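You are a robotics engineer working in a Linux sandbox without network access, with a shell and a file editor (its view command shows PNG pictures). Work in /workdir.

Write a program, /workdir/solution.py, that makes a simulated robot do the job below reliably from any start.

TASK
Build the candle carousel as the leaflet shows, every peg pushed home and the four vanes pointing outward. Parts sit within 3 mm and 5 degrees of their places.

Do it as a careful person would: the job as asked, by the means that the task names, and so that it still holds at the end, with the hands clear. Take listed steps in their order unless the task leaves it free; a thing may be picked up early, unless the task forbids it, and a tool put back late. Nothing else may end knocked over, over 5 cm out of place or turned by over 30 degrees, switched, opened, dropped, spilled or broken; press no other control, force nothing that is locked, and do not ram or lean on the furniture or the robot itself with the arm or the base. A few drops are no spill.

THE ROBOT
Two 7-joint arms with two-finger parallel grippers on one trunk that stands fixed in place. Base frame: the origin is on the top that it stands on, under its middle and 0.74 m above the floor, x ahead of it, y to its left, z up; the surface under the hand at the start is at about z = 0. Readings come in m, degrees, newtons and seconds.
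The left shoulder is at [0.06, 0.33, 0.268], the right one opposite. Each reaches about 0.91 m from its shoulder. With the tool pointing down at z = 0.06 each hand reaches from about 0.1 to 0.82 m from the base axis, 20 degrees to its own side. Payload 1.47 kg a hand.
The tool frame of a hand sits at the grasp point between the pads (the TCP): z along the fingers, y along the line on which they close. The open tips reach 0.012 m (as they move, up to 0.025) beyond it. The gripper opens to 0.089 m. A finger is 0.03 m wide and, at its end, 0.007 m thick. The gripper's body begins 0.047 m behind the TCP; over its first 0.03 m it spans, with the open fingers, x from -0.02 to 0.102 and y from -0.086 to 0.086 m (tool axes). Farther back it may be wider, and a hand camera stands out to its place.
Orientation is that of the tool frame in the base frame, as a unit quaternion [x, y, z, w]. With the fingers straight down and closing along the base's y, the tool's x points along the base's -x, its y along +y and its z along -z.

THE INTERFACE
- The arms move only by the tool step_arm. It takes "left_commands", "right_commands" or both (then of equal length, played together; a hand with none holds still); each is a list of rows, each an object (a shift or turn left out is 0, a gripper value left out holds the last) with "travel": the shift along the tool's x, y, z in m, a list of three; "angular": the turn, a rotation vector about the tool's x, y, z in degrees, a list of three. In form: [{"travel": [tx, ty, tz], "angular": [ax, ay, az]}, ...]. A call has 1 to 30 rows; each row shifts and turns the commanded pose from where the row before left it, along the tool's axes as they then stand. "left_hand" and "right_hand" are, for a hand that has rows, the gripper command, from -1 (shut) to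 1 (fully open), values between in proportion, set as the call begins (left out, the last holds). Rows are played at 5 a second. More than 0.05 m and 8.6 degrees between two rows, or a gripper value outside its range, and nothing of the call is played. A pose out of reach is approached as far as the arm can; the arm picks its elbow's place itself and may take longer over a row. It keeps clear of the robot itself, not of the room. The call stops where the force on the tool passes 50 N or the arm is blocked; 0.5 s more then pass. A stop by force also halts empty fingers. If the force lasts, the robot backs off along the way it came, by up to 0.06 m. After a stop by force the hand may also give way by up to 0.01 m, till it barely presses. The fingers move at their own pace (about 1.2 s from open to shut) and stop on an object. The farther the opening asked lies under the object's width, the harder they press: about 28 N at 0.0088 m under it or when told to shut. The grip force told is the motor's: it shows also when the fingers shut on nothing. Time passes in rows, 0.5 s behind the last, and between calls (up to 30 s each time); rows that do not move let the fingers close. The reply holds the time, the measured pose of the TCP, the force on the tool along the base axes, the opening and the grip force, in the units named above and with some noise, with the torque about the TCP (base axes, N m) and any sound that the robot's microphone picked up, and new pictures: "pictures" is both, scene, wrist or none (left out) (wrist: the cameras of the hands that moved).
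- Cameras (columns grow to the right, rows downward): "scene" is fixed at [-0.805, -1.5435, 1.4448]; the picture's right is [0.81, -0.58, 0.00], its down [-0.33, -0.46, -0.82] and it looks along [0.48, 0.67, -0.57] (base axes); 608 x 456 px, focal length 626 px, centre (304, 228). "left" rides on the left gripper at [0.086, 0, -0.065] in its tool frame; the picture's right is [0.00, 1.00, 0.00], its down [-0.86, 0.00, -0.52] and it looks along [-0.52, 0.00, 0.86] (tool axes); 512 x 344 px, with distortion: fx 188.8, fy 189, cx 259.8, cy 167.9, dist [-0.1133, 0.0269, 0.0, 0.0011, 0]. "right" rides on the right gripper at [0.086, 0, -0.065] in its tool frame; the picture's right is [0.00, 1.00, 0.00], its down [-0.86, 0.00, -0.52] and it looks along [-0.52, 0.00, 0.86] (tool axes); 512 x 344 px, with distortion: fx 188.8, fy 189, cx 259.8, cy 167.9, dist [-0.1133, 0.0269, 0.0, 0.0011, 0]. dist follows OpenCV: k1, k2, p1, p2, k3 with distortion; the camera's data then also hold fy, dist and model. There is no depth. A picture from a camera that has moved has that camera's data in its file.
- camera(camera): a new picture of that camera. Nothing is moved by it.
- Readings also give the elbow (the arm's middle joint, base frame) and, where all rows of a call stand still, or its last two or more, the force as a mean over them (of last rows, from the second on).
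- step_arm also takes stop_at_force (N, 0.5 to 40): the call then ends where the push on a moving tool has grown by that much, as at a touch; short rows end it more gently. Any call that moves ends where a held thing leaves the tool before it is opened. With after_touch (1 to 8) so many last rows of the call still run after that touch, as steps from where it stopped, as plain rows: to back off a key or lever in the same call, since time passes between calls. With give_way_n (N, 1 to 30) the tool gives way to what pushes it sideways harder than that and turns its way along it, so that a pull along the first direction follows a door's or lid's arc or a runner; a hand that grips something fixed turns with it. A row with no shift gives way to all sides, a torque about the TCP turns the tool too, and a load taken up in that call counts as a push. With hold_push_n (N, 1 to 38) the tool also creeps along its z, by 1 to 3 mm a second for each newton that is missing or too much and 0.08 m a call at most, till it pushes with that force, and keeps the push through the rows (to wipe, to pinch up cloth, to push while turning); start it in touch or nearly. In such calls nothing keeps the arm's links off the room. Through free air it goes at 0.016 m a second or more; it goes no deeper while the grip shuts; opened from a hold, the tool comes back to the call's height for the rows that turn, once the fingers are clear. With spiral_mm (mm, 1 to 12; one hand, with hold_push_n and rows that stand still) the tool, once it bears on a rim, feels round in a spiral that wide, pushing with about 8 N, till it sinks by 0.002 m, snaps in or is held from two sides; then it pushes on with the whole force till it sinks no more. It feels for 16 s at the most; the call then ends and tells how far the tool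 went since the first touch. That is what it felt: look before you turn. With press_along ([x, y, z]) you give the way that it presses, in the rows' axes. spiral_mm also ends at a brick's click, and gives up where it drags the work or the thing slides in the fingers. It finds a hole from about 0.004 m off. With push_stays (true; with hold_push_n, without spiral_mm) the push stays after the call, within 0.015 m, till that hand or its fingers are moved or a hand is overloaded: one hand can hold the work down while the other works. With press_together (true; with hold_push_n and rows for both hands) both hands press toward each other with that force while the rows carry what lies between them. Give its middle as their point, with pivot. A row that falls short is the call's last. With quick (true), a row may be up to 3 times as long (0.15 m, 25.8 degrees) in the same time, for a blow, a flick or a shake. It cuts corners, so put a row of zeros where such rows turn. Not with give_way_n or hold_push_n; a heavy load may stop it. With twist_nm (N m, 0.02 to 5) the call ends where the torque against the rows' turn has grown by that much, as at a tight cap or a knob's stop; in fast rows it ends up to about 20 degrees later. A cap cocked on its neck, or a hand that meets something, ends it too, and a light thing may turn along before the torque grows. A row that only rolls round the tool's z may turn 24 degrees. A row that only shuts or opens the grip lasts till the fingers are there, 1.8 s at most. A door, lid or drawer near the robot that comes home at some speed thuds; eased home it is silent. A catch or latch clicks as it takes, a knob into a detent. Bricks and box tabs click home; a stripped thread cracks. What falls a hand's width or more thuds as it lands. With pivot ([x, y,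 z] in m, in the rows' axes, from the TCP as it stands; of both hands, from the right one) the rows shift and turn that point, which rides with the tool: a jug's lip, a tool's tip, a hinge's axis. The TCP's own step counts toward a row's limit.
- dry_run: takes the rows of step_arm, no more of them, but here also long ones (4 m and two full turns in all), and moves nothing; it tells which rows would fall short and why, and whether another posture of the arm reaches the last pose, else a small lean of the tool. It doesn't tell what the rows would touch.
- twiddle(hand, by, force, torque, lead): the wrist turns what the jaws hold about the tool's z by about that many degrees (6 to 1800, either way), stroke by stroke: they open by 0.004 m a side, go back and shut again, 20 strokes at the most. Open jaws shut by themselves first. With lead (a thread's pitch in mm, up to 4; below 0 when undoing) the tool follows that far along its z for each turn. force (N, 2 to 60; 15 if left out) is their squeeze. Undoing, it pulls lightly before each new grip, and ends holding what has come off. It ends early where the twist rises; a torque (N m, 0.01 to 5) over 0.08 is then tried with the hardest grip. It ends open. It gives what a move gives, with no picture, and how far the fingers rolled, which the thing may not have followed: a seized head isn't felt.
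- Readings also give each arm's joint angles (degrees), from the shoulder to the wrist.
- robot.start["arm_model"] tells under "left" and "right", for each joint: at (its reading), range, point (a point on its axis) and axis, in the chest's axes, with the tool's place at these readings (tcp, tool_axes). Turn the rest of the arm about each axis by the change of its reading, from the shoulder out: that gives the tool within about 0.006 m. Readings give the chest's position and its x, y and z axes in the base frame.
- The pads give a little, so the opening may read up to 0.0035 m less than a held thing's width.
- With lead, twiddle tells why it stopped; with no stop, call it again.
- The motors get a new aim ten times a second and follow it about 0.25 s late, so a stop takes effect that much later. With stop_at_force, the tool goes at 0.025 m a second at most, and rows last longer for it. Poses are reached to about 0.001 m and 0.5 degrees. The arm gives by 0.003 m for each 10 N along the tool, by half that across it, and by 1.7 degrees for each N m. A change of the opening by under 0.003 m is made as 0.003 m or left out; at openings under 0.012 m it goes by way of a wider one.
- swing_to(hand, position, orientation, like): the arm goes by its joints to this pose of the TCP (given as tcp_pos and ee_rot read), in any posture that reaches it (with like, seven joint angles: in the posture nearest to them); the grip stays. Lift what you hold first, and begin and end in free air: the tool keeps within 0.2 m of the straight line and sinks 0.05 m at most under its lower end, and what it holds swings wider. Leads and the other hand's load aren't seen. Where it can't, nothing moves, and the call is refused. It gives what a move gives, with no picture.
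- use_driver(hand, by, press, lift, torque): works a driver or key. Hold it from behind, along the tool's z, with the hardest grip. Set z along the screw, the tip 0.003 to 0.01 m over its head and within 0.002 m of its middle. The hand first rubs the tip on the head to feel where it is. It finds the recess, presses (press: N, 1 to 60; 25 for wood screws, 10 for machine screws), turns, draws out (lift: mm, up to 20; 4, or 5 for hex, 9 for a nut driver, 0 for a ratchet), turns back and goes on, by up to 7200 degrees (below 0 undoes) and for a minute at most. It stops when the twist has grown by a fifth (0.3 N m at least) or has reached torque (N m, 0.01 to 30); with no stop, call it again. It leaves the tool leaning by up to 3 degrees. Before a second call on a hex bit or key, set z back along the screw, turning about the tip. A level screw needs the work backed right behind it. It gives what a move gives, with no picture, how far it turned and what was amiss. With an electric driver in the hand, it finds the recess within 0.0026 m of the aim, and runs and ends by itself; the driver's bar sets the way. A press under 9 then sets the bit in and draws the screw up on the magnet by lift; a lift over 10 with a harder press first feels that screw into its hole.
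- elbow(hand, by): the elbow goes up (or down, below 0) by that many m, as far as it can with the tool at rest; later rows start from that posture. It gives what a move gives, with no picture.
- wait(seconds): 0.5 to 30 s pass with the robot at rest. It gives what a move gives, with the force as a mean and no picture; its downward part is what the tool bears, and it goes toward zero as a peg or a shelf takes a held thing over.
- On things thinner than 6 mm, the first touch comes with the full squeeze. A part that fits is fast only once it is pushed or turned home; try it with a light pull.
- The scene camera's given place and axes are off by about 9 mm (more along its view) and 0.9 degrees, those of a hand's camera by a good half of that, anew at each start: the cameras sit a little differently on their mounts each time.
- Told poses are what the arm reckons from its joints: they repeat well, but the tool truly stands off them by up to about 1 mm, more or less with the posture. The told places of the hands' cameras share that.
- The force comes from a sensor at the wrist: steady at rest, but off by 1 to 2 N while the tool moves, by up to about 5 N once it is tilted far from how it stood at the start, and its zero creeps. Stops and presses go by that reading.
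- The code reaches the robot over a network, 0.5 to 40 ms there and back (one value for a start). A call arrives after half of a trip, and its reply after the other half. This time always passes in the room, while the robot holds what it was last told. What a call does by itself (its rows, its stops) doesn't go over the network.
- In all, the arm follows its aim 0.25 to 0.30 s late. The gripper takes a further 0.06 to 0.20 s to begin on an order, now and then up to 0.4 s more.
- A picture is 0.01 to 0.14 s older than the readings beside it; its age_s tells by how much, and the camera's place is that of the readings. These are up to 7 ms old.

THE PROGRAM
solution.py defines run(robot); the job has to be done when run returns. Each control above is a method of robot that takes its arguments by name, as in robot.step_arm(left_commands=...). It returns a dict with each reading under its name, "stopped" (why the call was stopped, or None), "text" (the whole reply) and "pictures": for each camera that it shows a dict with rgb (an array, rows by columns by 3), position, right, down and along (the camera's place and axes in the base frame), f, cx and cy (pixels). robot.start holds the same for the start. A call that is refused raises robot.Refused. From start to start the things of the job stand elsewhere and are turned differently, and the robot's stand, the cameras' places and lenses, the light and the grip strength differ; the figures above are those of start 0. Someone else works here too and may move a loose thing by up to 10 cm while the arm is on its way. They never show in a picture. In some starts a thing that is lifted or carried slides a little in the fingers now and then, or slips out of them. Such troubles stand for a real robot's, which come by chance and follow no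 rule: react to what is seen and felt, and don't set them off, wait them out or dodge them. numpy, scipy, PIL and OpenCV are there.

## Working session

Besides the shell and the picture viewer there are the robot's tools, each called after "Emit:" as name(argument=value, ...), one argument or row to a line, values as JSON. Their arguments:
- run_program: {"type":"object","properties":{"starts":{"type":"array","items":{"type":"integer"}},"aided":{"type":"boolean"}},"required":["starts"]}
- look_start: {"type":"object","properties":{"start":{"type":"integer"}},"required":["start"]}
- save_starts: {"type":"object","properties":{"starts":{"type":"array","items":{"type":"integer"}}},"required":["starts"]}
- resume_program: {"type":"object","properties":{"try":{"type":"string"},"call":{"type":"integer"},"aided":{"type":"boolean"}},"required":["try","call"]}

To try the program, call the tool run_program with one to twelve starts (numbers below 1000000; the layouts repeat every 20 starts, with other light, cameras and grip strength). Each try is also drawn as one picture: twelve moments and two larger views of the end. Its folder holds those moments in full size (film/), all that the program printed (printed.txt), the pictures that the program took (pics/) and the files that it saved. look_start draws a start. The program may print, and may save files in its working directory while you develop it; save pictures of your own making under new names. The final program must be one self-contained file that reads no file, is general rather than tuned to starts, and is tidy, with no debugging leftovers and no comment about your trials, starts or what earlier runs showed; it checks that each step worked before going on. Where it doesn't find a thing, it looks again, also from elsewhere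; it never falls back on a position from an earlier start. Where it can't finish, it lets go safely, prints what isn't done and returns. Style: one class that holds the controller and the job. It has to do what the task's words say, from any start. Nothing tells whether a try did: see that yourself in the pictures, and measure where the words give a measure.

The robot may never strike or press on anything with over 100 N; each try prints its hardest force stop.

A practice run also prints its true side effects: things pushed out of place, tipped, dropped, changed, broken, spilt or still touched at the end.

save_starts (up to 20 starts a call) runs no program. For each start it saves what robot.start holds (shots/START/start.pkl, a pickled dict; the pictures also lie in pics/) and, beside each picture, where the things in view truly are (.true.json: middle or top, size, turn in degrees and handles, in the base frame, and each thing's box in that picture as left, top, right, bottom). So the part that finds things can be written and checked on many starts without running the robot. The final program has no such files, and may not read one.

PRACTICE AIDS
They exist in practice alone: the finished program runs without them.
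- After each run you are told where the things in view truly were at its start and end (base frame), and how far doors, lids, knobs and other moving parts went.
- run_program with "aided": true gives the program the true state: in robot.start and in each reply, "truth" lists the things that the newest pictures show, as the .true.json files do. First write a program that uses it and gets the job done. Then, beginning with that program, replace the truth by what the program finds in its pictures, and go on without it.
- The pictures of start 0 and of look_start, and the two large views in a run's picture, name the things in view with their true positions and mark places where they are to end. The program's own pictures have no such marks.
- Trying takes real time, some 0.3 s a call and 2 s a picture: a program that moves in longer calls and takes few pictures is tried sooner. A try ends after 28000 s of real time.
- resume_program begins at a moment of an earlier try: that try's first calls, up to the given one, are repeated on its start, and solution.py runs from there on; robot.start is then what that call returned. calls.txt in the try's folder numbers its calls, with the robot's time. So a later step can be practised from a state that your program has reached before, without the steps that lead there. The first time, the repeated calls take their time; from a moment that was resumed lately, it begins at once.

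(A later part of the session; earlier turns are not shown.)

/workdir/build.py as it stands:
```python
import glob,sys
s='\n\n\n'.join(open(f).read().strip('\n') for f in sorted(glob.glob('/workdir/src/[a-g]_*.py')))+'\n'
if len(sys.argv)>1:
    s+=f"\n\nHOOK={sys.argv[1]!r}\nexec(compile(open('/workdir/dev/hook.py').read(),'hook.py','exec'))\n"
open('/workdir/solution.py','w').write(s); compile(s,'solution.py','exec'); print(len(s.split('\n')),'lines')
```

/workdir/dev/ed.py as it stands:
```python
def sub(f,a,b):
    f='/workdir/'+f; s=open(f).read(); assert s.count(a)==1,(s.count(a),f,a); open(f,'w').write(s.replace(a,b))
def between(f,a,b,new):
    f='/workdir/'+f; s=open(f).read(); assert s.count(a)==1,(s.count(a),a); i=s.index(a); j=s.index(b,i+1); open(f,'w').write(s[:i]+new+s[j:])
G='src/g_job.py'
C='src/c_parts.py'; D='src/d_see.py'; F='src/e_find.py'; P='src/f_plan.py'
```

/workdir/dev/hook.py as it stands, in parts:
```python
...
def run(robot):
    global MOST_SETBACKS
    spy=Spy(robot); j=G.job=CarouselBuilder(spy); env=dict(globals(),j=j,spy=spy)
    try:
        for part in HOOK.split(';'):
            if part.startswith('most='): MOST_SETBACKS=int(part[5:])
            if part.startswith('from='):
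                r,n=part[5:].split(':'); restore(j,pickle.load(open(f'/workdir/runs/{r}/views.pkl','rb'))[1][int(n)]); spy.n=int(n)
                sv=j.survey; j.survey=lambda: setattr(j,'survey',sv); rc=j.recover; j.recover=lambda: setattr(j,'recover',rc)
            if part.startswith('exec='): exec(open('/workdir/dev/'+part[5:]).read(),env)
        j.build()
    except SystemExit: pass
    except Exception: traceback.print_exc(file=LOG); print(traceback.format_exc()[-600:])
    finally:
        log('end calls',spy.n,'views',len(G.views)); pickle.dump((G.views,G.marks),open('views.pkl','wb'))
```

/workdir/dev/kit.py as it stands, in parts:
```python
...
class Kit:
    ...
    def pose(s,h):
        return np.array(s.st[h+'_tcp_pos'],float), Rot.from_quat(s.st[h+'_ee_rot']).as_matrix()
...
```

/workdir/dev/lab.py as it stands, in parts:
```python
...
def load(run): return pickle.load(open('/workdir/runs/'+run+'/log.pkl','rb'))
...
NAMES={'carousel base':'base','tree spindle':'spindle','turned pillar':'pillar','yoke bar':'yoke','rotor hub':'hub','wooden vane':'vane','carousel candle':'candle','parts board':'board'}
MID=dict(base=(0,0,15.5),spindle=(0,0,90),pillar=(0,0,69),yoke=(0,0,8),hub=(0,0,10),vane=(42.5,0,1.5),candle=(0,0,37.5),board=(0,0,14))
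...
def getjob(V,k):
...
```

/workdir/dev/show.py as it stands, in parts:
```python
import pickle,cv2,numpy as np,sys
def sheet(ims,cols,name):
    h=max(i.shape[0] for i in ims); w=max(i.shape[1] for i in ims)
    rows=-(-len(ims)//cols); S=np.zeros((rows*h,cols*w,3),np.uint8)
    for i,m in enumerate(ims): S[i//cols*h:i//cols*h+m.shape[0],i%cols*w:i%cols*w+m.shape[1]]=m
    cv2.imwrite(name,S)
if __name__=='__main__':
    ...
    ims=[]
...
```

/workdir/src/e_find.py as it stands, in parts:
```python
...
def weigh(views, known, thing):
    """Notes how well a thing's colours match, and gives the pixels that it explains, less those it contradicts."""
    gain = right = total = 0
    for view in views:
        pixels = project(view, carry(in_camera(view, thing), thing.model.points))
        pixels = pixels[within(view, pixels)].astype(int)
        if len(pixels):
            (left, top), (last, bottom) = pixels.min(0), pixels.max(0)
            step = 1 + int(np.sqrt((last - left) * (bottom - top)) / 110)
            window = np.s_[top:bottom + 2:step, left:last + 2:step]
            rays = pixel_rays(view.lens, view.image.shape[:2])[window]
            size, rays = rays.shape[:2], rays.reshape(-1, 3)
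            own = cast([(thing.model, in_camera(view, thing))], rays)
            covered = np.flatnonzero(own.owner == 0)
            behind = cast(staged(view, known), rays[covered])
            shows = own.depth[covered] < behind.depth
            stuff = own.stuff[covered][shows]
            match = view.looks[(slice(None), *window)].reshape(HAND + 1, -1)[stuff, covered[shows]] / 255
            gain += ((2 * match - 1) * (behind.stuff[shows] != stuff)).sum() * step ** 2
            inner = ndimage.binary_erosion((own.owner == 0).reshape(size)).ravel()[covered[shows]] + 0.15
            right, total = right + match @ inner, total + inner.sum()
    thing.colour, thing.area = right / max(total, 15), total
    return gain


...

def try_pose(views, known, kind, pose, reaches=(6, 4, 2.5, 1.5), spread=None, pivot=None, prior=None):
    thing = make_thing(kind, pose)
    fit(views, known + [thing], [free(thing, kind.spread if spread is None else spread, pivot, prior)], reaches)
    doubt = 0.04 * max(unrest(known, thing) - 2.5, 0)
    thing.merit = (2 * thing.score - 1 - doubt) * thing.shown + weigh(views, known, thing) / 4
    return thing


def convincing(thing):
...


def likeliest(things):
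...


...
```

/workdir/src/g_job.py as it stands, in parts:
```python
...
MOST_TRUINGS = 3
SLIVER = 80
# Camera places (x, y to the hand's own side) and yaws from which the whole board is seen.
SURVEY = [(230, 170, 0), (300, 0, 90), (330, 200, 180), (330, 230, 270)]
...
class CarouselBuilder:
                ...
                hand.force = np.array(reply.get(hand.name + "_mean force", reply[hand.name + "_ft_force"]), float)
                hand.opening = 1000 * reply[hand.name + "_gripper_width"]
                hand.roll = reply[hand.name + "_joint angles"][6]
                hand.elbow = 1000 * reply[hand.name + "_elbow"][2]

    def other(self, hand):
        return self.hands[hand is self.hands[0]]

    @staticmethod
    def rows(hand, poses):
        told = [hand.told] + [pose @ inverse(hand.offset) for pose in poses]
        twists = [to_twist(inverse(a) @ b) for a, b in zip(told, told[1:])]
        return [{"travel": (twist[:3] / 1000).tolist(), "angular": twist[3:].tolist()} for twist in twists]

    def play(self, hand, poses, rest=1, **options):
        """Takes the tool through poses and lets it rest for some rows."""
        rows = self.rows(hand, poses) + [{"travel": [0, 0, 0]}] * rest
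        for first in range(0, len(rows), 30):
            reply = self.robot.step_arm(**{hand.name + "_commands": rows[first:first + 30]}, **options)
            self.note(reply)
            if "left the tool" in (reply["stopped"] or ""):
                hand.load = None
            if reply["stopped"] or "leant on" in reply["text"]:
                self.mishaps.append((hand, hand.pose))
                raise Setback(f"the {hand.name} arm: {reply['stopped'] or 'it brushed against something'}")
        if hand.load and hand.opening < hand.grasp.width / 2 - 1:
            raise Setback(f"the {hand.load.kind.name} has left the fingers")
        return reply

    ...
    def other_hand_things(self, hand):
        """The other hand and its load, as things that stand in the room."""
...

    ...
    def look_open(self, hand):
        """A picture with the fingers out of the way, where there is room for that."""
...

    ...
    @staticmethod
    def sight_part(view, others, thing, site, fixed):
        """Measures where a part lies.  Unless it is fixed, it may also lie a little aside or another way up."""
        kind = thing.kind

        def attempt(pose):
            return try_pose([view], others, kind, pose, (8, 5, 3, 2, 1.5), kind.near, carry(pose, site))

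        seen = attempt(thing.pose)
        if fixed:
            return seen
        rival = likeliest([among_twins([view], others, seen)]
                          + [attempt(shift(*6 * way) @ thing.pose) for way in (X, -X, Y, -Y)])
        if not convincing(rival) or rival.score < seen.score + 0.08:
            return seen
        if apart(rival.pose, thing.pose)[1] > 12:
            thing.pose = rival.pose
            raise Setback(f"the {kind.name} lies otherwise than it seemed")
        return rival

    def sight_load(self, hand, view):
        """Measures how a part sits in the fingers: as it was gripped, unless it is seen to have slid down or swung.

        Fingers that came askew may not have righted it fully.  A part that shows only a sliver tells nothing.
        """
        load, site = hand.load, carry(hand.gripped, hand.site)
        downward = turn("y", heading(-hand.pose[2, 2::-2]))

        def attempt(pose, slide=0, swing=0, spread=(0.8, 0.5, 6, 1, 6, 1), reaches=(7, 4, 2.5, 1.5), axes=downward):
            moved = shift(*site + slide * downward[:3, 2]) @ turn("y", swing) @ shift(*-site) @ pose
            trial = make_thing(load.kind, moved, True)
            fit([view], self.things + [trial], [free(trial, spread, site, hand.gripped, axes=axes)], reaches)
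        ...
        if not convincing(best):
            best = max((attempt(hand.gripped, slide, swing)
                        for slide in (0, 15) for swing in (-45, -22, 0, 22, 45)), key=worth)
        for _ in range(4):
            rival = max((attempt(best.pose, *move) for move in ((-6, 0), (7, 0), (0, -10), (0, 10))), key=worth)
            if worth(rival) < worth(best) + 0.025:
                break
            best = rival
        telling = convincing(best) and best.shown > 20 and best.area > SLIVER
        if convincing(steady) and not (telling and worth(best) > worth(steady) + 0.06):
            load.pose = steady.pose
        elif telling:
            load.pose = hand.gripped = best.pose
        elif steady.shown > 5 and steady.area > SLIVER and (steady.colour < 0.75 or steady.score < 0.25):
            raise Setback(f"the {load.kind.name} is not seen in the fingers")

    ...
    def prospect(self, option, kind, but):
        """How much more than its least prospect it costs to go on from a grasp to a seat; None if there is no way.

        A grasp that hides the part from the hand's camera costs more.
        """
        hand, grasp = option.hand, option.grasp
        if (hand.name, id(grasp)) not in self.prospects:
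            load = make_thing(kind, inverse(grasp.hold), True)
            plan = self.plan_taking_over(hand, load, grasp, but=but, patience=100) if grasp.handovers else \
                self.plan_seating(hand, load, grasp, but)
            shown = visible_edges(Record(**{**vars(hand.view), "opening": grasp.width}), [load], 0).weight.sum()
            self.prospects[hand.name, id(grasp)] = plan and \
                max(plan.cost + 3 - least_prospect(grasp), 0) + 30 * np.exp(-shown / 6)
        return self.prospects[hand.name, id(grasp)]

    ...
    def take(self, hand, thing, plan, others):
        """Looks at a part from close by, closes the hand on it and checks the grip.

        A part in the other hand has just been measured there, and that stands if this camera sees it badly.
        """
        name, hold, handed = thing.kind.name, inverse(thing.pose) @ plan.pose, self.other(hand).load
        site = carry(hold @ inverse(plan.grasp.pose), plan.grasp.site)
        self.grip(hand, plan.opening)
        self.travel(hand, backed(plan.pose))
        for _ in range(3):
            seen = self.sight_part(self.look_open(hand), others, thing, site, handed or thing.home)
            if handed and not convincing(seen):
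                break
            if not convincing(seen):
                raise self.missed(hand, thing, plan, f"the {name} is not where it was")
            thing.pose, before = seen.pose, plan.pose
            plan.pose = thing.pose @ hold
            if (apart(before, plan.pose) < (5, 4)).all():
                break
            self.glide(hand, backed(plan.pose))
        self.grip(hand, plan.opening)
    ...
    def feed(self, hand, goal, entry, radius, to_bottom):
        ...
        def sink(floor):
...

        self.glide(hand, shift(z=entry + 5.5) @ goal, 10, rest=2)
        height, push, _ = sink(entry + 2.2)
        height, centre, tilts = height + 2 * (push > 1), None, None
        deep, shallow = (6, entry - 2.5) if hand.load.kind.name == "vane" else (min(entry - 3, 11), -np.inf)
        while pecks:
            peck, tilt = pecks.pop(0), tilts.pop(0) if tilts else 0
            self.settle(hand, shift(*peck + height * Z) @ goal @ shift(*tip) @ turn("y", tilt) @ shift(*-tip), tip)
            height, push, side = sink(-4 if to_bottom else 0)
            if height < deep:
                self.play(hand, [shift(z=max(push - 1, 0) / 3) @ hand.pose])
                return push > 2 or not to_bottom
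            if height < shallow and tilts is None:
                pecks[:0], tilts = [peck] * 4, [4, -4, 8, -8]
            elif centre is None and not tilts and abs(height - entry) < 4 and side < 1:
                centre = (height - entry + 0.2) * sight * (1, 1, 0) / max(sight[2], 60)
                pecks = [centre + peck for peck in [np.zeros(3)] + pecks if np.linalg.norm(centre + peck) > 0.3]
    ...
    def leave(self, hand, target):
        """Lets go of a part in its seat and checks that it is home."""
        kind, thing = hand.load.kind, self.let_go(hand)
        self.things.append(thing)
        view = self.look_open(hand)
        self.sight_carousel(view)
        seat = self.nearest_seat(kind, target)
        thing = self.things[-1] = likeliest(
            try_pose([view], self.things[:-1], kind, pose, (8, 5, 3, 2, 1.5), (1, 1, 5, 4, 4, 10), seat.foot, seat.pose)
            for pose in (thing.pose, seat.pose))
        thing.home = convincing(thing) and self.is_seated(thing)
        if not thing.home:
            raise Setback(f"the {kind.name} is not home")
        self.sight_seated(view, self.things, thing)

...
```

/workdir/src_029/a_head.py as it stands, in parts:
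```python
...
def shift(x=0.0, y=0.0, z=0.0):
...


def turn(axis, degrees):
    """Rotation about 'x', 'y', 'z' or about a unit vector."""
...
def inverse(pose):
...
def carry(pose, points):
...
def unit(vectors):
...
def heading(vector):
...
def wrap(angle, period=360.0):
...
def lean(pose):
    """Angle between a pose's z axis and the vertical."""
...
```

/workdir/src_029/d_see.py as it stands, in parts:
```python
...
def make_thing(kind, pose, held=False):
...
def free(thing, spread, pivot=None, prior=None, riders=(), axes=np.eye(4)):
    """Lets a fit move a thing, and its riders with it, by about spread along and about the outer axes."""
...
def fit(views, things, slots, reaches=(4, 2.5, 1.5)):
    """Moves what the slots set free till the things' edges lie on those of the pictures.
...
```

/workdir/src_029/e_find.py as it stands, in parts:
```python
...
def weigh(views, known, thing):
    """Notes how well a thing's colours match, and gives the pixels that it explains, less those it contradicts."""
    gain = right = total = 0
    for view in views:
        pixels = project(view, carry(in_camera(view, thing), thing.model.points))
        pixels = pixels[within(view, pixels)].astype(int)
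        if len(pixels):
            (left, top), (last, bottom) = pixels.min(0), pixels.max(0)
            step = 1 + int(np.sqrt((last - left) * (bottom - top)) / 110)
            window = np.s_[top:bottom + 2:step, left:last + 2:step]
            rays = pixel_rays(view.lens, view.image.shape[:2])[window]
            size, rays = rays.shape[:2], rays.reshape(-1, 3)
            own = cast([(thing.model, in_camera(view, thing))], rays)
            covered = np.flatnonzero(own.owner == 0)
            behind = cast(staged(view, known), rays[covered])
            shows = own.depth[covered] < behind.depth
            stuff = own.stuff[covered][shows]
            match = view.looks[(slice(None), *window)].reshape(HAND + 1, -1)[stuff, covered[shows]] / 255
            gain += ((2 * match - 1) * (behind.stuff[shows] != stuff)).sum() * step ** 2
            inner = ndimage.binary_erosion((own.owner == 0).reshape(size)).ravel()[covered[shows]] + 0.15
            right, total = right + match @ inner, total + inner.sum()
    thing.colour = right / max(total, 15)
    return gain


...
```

```bash
cd /workdir && cat > /tmp/e1.py <<'EOF'
import sys; sys.path.insert(0,'/workdir/dev')
from ed import *
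sub(F,'''    thing.colour, thing.area = right / max(total, 15), total
''','''    thing.colour = right / max(total, 15)
''')
sub(G,"SLIVER = 80\n","")
sub(G,'''        telling = convincing(best) and best.shown > 20 and best.area > SLIVER
''','''        enough = 70 if hand.grasp.width < 3 else 20
        telling = convincing(best) and best.shown > enough
''')
sub(G,"elif steady.shown > 5 and steady.area > SLIVER and (","elif steady.shown > enough and (")
sub(G,"A part that shows only a sliver tells nothing.","Few edges, or a blade seen edge on, tell nothing.")
sub(G,"30 * np.exp(-shown / 6)","30 * np.exp(-shown / 10)")
sub(G,'''            if "left the tool" in (reply["stopped"] or ""):
                hand.load = None
''','''            for holder in self.hands:
                if f"{holder.name} hand): the held thing left the tool" in (reply["stopped"] or ""):
                    holder.load = None
''')
sub(G,'''        if hand.load and hand.opening < hand.grasp.width / 2 - 1:
            raise Setback''','''        if self.has_lost(hand):
            raise Setback''')
sub(G,'''            if hand.load and hand.opening < hand.grasp.width / 2 - 1:
                hand.load = None''','''            if self.has_lost(hand):
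                hand.load = None''')
sub(G,'''    def play(self, hand, poses, rest=1, **options):
''','''    @staticmethod
    def has_lost(hand):
        return hand.load and hand.opening < max(hand.grasp.width / 2 - 1, 0.6)

    def play(self, hand, poses, rest=1, **options):
''')
sub(G,"sink(-4 if to_bottom else 0)","sink(-10 if to_bottom else 0)")
sub(F,"def try_pose(views, known, kind, pose, reaches=(6, 4, 2.5, 1.5), spread=None, pivot=None, prior=None):\n    thing = make_thing(kind, pose)\n    fit(views, known + [thing], [free(thing, kind.spread if spread is None else spread, pivot, prior)], reaches)",
"def try_pose(views, known, kind, pose, reaches=(6, 4, 2.5, 1.5), spread=None, pivot=None, prior=None, axes=np.eye(4)):\n    thing, spread = make_thing(kind, pose), kind.spread if spread is None else spread\n    fit(views, known + [thing], [free(thing, spread, pivot, prior, axes=axes)], reaches)")
sub(G,'''    def sight_load(self, hand, view):
''','''    @staticmethod
    def sight_offer(view, others, thing, giver):
        """Measures a part in the other hand, where it may have slid down or swung between the pads."""
        site, axes = carry(thing.pose, giver.site), shift(*-giver.pose[:3, 3]) @ giver.pose
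        down = carry(axes, unit(giver.pose[2, :3] * (-1, 0, -1)))
        poses = [shift(*site + slide * down) @ turn(axes[:3, 1], swing) @ shift(*-site) @ thing.pose
                 for slide in (0, 7) for swing in (0, -12, 12)]
        return likeliest(try_pose([view], others, thing.kind, pose, (8, 5, 3, 2, 1.5), (4, 1.5, 4, 1.5, 6, 1.5),
                                  site, thing.pose, axes) for pose in poses)

    def sight_load(self, hand, view):
''')
EOF
python3 /tmp/e1.py; grep -h "left the tool" runs/*/log.txt | grep NOTE | sed -E 's/.*NOTE//; s/row [0-9]+/row N/' | cut -c1-90 | sort | uniq -c; cat > dev/l4.py <<'EOF'
# the taker's sight of an offered part: old and new
from lab import *
import lab,re
for run in sys.argv[1:]:
  for d in sorted(glob.glob(f'/workdir/runs/{run}*')):
    V=pickle.load(open(d+'/views.pkl','rb'))[0]
    for k,x in enumerate(V):
        H=x['state']['hands']
        if H[x['hand']]['load'] or not H[1-x['hand']]['load'] or np.linalg.norm(H[0]['pose'][:3,3]-H[1]['pose'][:3,3])>200: continue
        j,h,v=getjob(V,k); g=j.other(h); t=make_thing(g.load.kind,g.pose@g.load.pose); O=j.things+j.other_hand_things(h)[:-1]
        TR=[x for x in v.truth if NAMES.get(x['name'])==t.kind.name]
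        if not TR: continue
        def say(s):
            P=s.pose; c=carry(P,MID[t.kind.name]); x=min(TR,key=lambda x:np.linalg.norm(np.array(x['centre'])*1000-c))
            return '| %s %.0f %.0f'%((c-np.array(x['centre'])*1000).round(1),lean(P)-x['tilt'],wrap(heading(P[:3,0])-x['yaw']))+(' sc %.2f c %.2f n %.0f'%(s.score,s.colour,s.shown) if hasattr(s,'score') else '')
        site=(inverse(t.pose)@h.pose@shift(z=80))[:3,3]
        print(d[-12:],k,'w',g.grasp.width,say(t),say(j.sight_part(v,O,t,site,True)),say(j.sight_offer(v,O,t,g)),flush=True)
EOF
cd dev; (timeout 500 python3 l4.py 032 028 > /tmp/o1.txt 2>&1 &) ; timeout 500 python3 l4.py 029 025 > /tmp/o2.txt 2>&1; sleep 20; cat /tmp/o1.txt /tmp/o2.txt | sed 's/_start/ /; s/  */ /g' | cut -c1-200
```

```text
      2  heard: thud | stopped in row N (left hand): the held thing left the tool; the commanded p
      3  stopped in row N (left hand): the held thing left the tool; the commanded pose is now the
      3  stopped in row N (right hand): the held thing left the tool; the commanded pose is now th
032 360 73 w 1.6 | [-4.6 -6.6 1.9] 0 8 | [-5.3 -0.6 2.5] 1 10 sc 0.33 c 0.66 n 103 | [-0.5 2.8 0.3] -1 -0 sc 0.84 c 0.97 n 100
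032 360 100 w 6.6 | [-2. 1.3 0.8] -1 0 | [-0.4 2.8 0.6] 1 1 sc 0.82 c 0.97 n 99 | [-0.5 2.3 -0. ] 1 1 sc 0.82 c 0.97 n 98
032 361 73 w 1.6 | [-0.7 -1.5 1.1] -1 -1 | [-1.3 1.4 1.1] -1 -0 sc 0.80 c 0.96 n 107 | [-1.2 0.9 0.5] -1 -0 sc 0.80 c 0.96 n 106
032 364 57 w 11.2 | [-0.7 -0.4 0.9] -1 1 | [-1.1 -0.1 0.8] -0 1 sc 0.69 c 0.49 n 60 | [-0.9 -0.1 1.1] -0 1 sc 0.68 c 0.48 n 59
032 364 60 w 1.6 | [-1.3 -0.9 1. ] 0 -0 | [-1.3 -1.7 1.1] 1 -0 sc 0.75 c 0.98 n 95 | [-1.5 -1.3 0.9] 0 -0 sc 0.75 c 0.99 n 95
032 364 78 w 1.6 | [ 0.2 -0.1 0.2] -1 1 | [0.1 1.3 0.4] -0 -0 sc 0.83 c 0.96 n 82 | [ 0.1 0.8 -0.1] -1 -0 sc 0.83 c 0.96 n 82
032 365 73 w 6.6 | [-1.5 -2.2 -1.6] -1 0 | [-1.6 -0.5 0.1] 3 -5 sc 0.70 c 0.98 n 143 | [-0.9 0.6 0.2] 1 0 sc 0.74 c 0.98 n 147
032 365 74 w 6.6 | [-1.6 -2.2 -1.7] -1 0 | [-2.4 -1.8 -0.1] 2 -2 sc 0.77 c 0.98 n 121 | [-1.3 -0.1 -0.1] 2 1 sc 0.79 c 0.97 n 125
032 371 62 w 11.2 | [-1. -0.1 -0.5] -1 -0 | [-1.8 -0.6 -0.4] -2 -0 sc 0.78 c 0.87 n 67 | [-1.1 -1.2 -0.2] -2 -0 sc 0.79 c 0.87 n 66
032 371 65 w 1.6 | [-0.9 -0.5 -0.7] 0 -1 | [-0.8 -1.7 -0.2] 1 -0 sc 0.78 c 0.94 n 86 | [-0.3 -0.9 0.2] 0 -1 sc 0.77 c 0.94 n 87
032 372 58 w 11.2 | [-1.8 -0.1 0.2] -2 -1 | [-1. 0.3 0.3] -3 -1 sc 0.45 c 0.23 n 61 | [-0.9 0.3 -1.3] -0 -0 sc 0.46 c 0.25 n 59
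032 372 61 w 1.6 | [0.1 0.6 0.4] -1 1 | [-1.7 -0.3 0.5] 0 -0 sc 0.64 c 0.97 n 124 | [-1.7 -0.9 0.1] -1 -0 sc 0.65 c 0.98 n 105
032 372 79 w 1.6 | [-0.1 -0.2 0.5] -1 0 | [-0.2 1.8 0.6] -1 -0 sc 0.72 c 0.97 n 90 | [ 0.3 1.2 -0.2] -1 -0 sc 0.72 c 0.98 n 90
032 374 57 w 1.6 | [ 1.3 -2.4 -0.7] 0 0 | [ 1. -0.7 -0.7] 2 1 sc 0.80 c 0.97 n 99 | [ 1.3 -0.9 -0.9] 1 1 sc 0.79 c 0.97 n 103
032 377 121 w 1.6 | [-1.5 -2.9 0.4] -2 4 | [-0.5 1. 1. ] -0 0 sc 0.88 c 0.97 n 116 | [ 0.3 -0.3 -0.8] -1 1 sc 0.86 c 0.98 n 116
032 377 122 w 1.6 | [-1.5 -2.9 -0.6] -2 4 | [-0.5 1.3 0.1] 0 -0 sc 0.92 c 0.97 n 102 | [ 0.1 -0.1 -1.5] -1 1 sc 0.91 c 0.97 n 100
032 378 74 w 1.6 | [0.9 0.9 0.6] -0 -0 | [0.4 2.8 0.4] 0 -1 sc 0.82 c 0.97 n 91 | [ 0.7 2.2 -0.3] -0 -1 sc 0.82 c 0.97 n 91
028 217 69 w 15 | [ 0.3 -1.5 0.5] -1 0 | [-0.6 1.2 0.2] -1 -0 sc 0.81 c 0.96 n 93 | [-0.4 0.3 -0.7] -1 0 sc 0.81 c 0.97 n 95
028 320 83 w 15 | [ 1. -0.8 1.1] -1 -1 | [1.6 0.5 0.7] -1 -1 sc 0.85 c 0.98 n 123 | [ 1.5 -0.4 0.5] -1 -0 sc 0.85 c 0.98 n 123
028 321 72 w 15 | [ 1.4 -1.1 1.4] -2 0 | [-0.5 1.1 1.1] -0 0 sc 0.78 c 0.97 n 89 | [-0.3 0.8 0.7] -1 0 sc 0.77 c 0.97 n 87
028 331 62 w 11.2 | [0.4 1. 0.5] -1 -0 | [0.9 1.4 0.4] -1 -0 sc 0.73 c 0.91 n 35 | [0.6 1.3 0.3] -1 -1 sc 0.70 c 0.91 n 66
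028 331 65 w 15 | [ 0.6 0.3 -0.8] 0 -1 | [ 1.4 -1.1 -0.4] 0 -1 sc 0.70 c 0.95 n 92 | [ 1.9 -0. 0. ] -0 -1 sc 0.70 c 0.95 n 93
028 334 57 w 15 | [-1.2 0.6 -0.6] -2 -3 | [-0.5 -0.4 -0. ] 1 1 sc 0.69 c 0.95 n 97 | [-1.1 0.3 0. ] -1 -0 sc 0.68 c 0.95 n 99
028 338 82 w 15 | [-1.2 -0.6 0.6] 0 -0 | [-0.6 2.4 0.7] 0 -0 sc 0.87 c 0.97 n 92 | [-0.2 1.8 0.1] -0 0 sc 0.87 c 0.98 n 91
029 344 58 w 11.2 | [-0.7 1.4 0.7] -2 0 | [-0.7 1.9 0.8] 0 1 sc 0.67 c 0.44 n 60 | [-0.4 1.7 0.8] -0 1 sc 0.67 c 0.44 n 60
029 344 61 w 15 | [1. 1.2 1.6] -1 1 | [-0.3 -0.4 1. ] -1 -1 sc 0.82 c 0.98 n 99 | [-0.4 0.2 0.7] -1 -0 sc 0.82 c 0.98 n 99
029 344 79 w 15 | [1. 0.4 0.8] 0 -1 | [1. 2.6 0.7] 1 -0 sc 0.82 c 0.97 n 79 | [1. 2. 0.1] 0 -0 sc 0.83 c 0.97 n 78
029 345 74 w 15 | [ 0.4 -1.7 -0.4] -0 0 | [-0.2 -0.6 0.1] 2 -0 sc 0.74 c 0.98 n 138 | [ 0.1 -0.2 0.2] 2 0 sc 0.75 c 0.98 n 138
029 352 57 w 11.2 | [-1.4 0.2 0.3] -2 -1 | [-2.4 0.6 0.3] -5 -2 sc 0.54 c 0.34 n 68 | [-1.8 1.5 0. ] -1 0 sc 0.58 c 0.30 n 68
029 352 60 w 15 | [-0.4 1.1 0.6] -1 -0 | [-0.3 0.6 1.1] 0 -0 sc 0.73 c 0.99 n 91 | [-0.5 0.8 1. ] -0 -0 sc 0.73 c 0.99 n 91
029 352 78 w 15 | [-0.4 0.1 1. ] -2 0 | [-2.3 1.7 0.8] -0 0 sc 0.73 c 0.96 n 92 | [-2.2 1.6 0.6] -1 0 sc 0.71 c 0.97 n 90
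029 359 74 w 15 | [-0.6 -0. 1.3] 3 0 | [0.2 1.5 1. ] 1 1 sc 0.87 c 0.98 n 141 | [0. 0.9 1. ] 1 0 sc 0.87 c 0.98 n 140
025 204 57 w 11.2 | [-1.2 -2. -0.1] -2 0 | [-1.8 -0.8 -0.2] -2 0 sc 0.60 c 0.27 n 34 | [-1.9 -0.9 -0.3] -2 0 sc 0.64 c 0.27 n 41
025 204 60 w 15 | [-0.8 -0.5 0. ] -1 -0 | [-0.9 -2.2 0.1] -0 -0 sc 0.83 c 0.98 n 98 | [-1.1 -1.6 -0.1] -0 -0 sc 0.83 c 0.99 n 97
025 204 78 w 15 | [-0.2 -3.1 0.5] -1 -2 | [-2.4 0.7 0.1] -1 -1 sc 0.88 c 0.97 n 96 | [-1.1 0.1 -0.7] -1 -1 sc 0.87 c 0.98 n 95
025 212 57 w 11.2 | [-1.3 -1. 0.7] -2 0 | [-1.3 -0.6 0.6] -1 1 sc 0.71 c 0.49 n 61 | [-0.8 -1.1 0.5] -1 1 sc 0.71 c 0.45 n 59
025 212 60 w 15 | [0.7 2.3 2.4] -1 -0 | [-1. -2.8 1.1] -2 -1 sc 0.84 c 0.99 n 115 | [-1.2 -0.8 0.3] -0 -1 sc 0.85 c 0.99 n 97
025 212 61 w 15 | [0.7 2.2 2.4] -1 -0 | [-0.8 -2.7 0.9] -2 -1 sc 0.80 c 0.99 n 99 | [-0.9 -0.7 0.1] -0 -0 sc 0.82 c 0.99 n 97
025 212 89 w 15 | [-0.3 -1.3 0.7] -1 0 | [-1.7 1.5 0.6] 0 0 sc 0.82 c 0.96 n 106 | [-1. 0.6 -0.4] -0 1 sc 0.81 c 0.96 n 107
025 217 83 w 11.2 | [-0.2 -1.8 1. ] -1 -1 | [-0.5 -0.4 1.1] -0 -2 sc 0.79 c 0.84 n 69 | [-0.8 -0.4 0.4] -0 -1 sc 0.82 c 0.85 n 66
025 217 86 w 15 | [-0. 0.6 -0. ] -1 -2 | [-0.8 0. 0.5] 0 0 sc 0.85 c 0.98 n 84 | [-0.6 -0.4 0.6] -0 -0 sc 0.85 c 0.98 n 85
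025 217 145 w 15 | [-0.4 -0.1 -0.2] -1 1 | [ 0.3 -1.8 -0.3] 1 -1 sc 0.87 c 0.99 n 95 | [ 0.2 -0.9 -1.3] 0 -0 sc 0.87 c 0.99 n 97
025 302 38 w 24 | [-0.2 1.5 0.4] -0 179 | [-0.6 -0.4 0.4] -1 -179 sc 0.86 c 0.97 n 220 | [-0.5 -0.4 0.5] -1 -179 sc 0.86 c 0.97 n 220
025 304 67 w 11.2 | [1.1 0.2 0.1] -2 -1 | [0.9 1.7 0.5] 0 0 sc 0.53 c 0.54 n 66 | [1.1 1.2 0.3] -0 0 sc 0.55 c 0.55 n 67
025 304 70 w 15 | [0.9 1.1 1.2] -0 0 | [0.5 1.2 0.8] -1 -0 sc 0.75 c 0.99 n 90 | [0.5 0.6 1. ] -1 -0 sc 0.75 c 0.99 n 90
025 304 88 w 15 | [ 0.8 0.4 -0.9] -1 0 | [ 0.2 0.5 -0.3] -0 0 sc 0.81 c 0.96 n 109 | [-0.1 0.7 -0.2] -1 -0 sc 0.81 c 0.96 n 109
025 305 93 w 15 | [ 0.5 -0.6 0.8] 2 -0 | [0.9 0.9 1. ] -1 -1 sc 0.83 c 0.97 n 111 | [1.4 1.2 1.2] -1 -0 sc 0.84 c 0.97 n 109
```

```bash
cd /workdir && cat > /tmp/e1.py <<'EOF'
import sys; sys.path.insert(0,'/workdir/dev')
from ed import *
sub(G,'''        name, hold, handed = thing.kind.name, inverse(thing.pose) @ plan.pose, self.other(hand).load
''','''        name, hold, giver = thing.kind.name, inverse(thing.pose) @ plan.pose, self.other(hand)
''')
sub(G,'''            seen = self.sight_part(self.look_open(hand), others, thing, site, handed or thing.home)
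            if handed and not convincing(seen):
''','''            view = self.look_open(hand)
            seen = self.sight_offer(view, others, thing, giver) if giver.load else \\
                self.sight_part(view, others, thing, site)
            if giver.load and not convincing(seen):
''')
sub(G,'''    def sight_part(view, others, thing, site, fixed):
        """Measures where a part lies.  Unless it is fixed, it may also lie a little aside or another way up."""''','''    def sight_part(view, others, thing, site):
        """Measures where a part lies.  Unless it is home, it may also lie a little aside or another way up."""''')
sub(G,"        if fixed:\n","        if thing.home:\n")
EOF
python3 /tmp/e1.py; sed -n 250,264p runs/032_start361/log.txt | cut -c1-420;  sed -n 272,292p runs/032_start361/log.txt | grep -i "vane\|hub"| cut -c1-200
```

```text
1053.0 125.6     look 73 left [309  98 383] yaw -0 tilt 66 el [ 71 581 428] [  83  -63  -54  142   17   61 -125]
1064.5 125.7    took w 12.0 F [-1.4  1.1  1.3]
1074.4 125.7  == deliver left call 757
1075.2 125.9   look 74 left [288  49 358] yaw 1 tilt 66 el [ 91 574 435] [  87  -62  -53  149   20   49 -125]
1075.2 126.1   load vane [304  26 326] yaw 1 tilt 66.2 err [-0.6  1.8  0.8] true 1/67.0 sc 0.82 n 45 c 0.88 moved [-0.5  0.0 -0.2 -0.0 -0.1  0.0]
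1075.2 126.2   seat [246 -17 233] yaw 62 tilt 1 cost 2.0
1081.6 126.3    look 75 left [246 -16 259] yaw 63 tilt 1 el [ 61 358 564] [ 73 -15 -10 127  -3  69 -53]
1081.6 126.7    load vane [261  14 232] yaw 63 tilt 1.2 err [-1.0 -0.4  1.7] true 62/1.0 sc 0.76 n 40 c 0.97 moved [ 0.2  0.0 -0.2  0.0  0.1 -0.0]
1081.6 127.4    sight base [232 -40  28] yaw -72 tilt 0.1 err [-1.6 -0.8 -0.2] true 107/0.0 sc 0.54 n 144 c 0.91 ; spindle [232 -40 118] yaw -116 tilt 0.1 err [-1.7  0.2  0.3] true -118/0.0 sc 0.55 n 30 c 0.86 ; hub [232 -40 193] yaw -117 tilt 0.6 err [-2.2 -0.3  0.3] true 62/1.0 sc 0.54 n 132 c 0.97
1101.2 127.4    feed True [0:-0.1,-0.2] (-0.1,-0.4,1.1|-0.2,0.1,1.2) (0.4,0.2,1.1|-0.3,-0.1,3.9) (0.5,-0.4,1.1|-0.4,0.2,2.7)
1107.1 127.5    look 76 left [244 -17 292] yaw 63 tilt 1 el [ 62 365 564] [ 76 -16 -12 123  -4  74 -52]
1107.1 128.3    sight base [233 -40  28] yaw -72 tilt 0.1 err [-1.5 -1.1 -0.3] true 107/0.0 sc 0.56 n 147 c 0.91 ; spindle [233 -40 118] yaw -119 tilt 0.2 err [-1.4 -0.8  0.2] true -118/0.0 sc 0.65 n 28 c 0.86 ; hub [232 -40 192] yaw -117 tilt 1.7 err [-1.8 -0.6 -0.6] true 63/0.0 sc 0.49 n 75 c 0.97
1107.1 128.5   !! seat RuntimeError('the vane is not home')
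1107.1 128.5  survey
1111.8 128.7   look 77 left [247 107 270] yaw 45 tilt 15 el [ 33 491 517] [ 72 -42 -26 144  -3  74 -82]
1153.2 140.6     hub [233 -40 193] yaw -117 tilt 0.7 err [-1.2 -0.7  0.4] true 63/0.0 sc 0.56 n 388 c 0.97 HOME
1153.2 140.6     vane [179 -11 203] yaw 153 tilt 2.8 err [-1.1 -0.3  0.2] true 153/3.0 sc 0.59 n 430 c 0.97 HOME
1153.2 140.6     vane [205 -94 204] yaw -117 tilt 2.4 err [-1.0 -0.9  1.3] true -117/2.0 sc 0.53 n 427 c 0.96 HOME
1153.2 140.6     vane [287 -68 203] yaw -28 tilt 3.2 err [-1.1 -0.5  0.5] true -27/2.0 sc 0.63 n 626 c 0.97 HOME
1153.2 140.6     vane [261  14 204] yaw 63 tilt 2.7 err [-1.4 -0.7  0.6] true 63/3.0 sc 0.62 n 670 c 0.97 HOME
```

```bash
cd /workdir && python3 build.py 'most=10' && awk 'length>120' solution.py | head; wc -l solution.py; ls src dev runs | head -100
```

```text
1944 lines
1943 solution.py
dev:
G.json
__pycache__
ba.py
c1.py
c2.py
c3.py
c4.py
c5.py
e1.py
e2.py
e3.py
e4.py
e5.py
e6.py
e7.py
e8.py
e9.py
ed.py
fh.py
g1.py
g2.py
g3.py
g4.py
geo.py
hook.py
kit.py
l1.py
l2.py
l3.py
l4.py
lab.py
lg.sh
m1.py
m2.py
m3.py
m4.py
m7.py
m8.py
m9.py
mounts.pkl
p1.py
p2.py
p3.py
p4.py
p5.py
p6.py
q1.py
q2.py
q3.py
q4.py
q5.py
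q6.py
r1.py
refine.py
s1.py
s2.py
s3.py
s4.py
s5.py
shapes.py
show.py
sim.py
states.pkl
sumr.py
t1.py
t2.py
t3.py
t4.py
t5.py
t6.py
t7.py
v.py
x1.py
x2.py
x3.py
x4.py
x5.py
x6.py

runs:
002_start1
003_start1
004_start9
005_start5
006_start5
007_start5
008_start5
009_start5
010_start5
011_start0
012_start100
012_start103
012_start104
012_start106
012_start108
012_start109
012_start112
012_start113
012_start114
```

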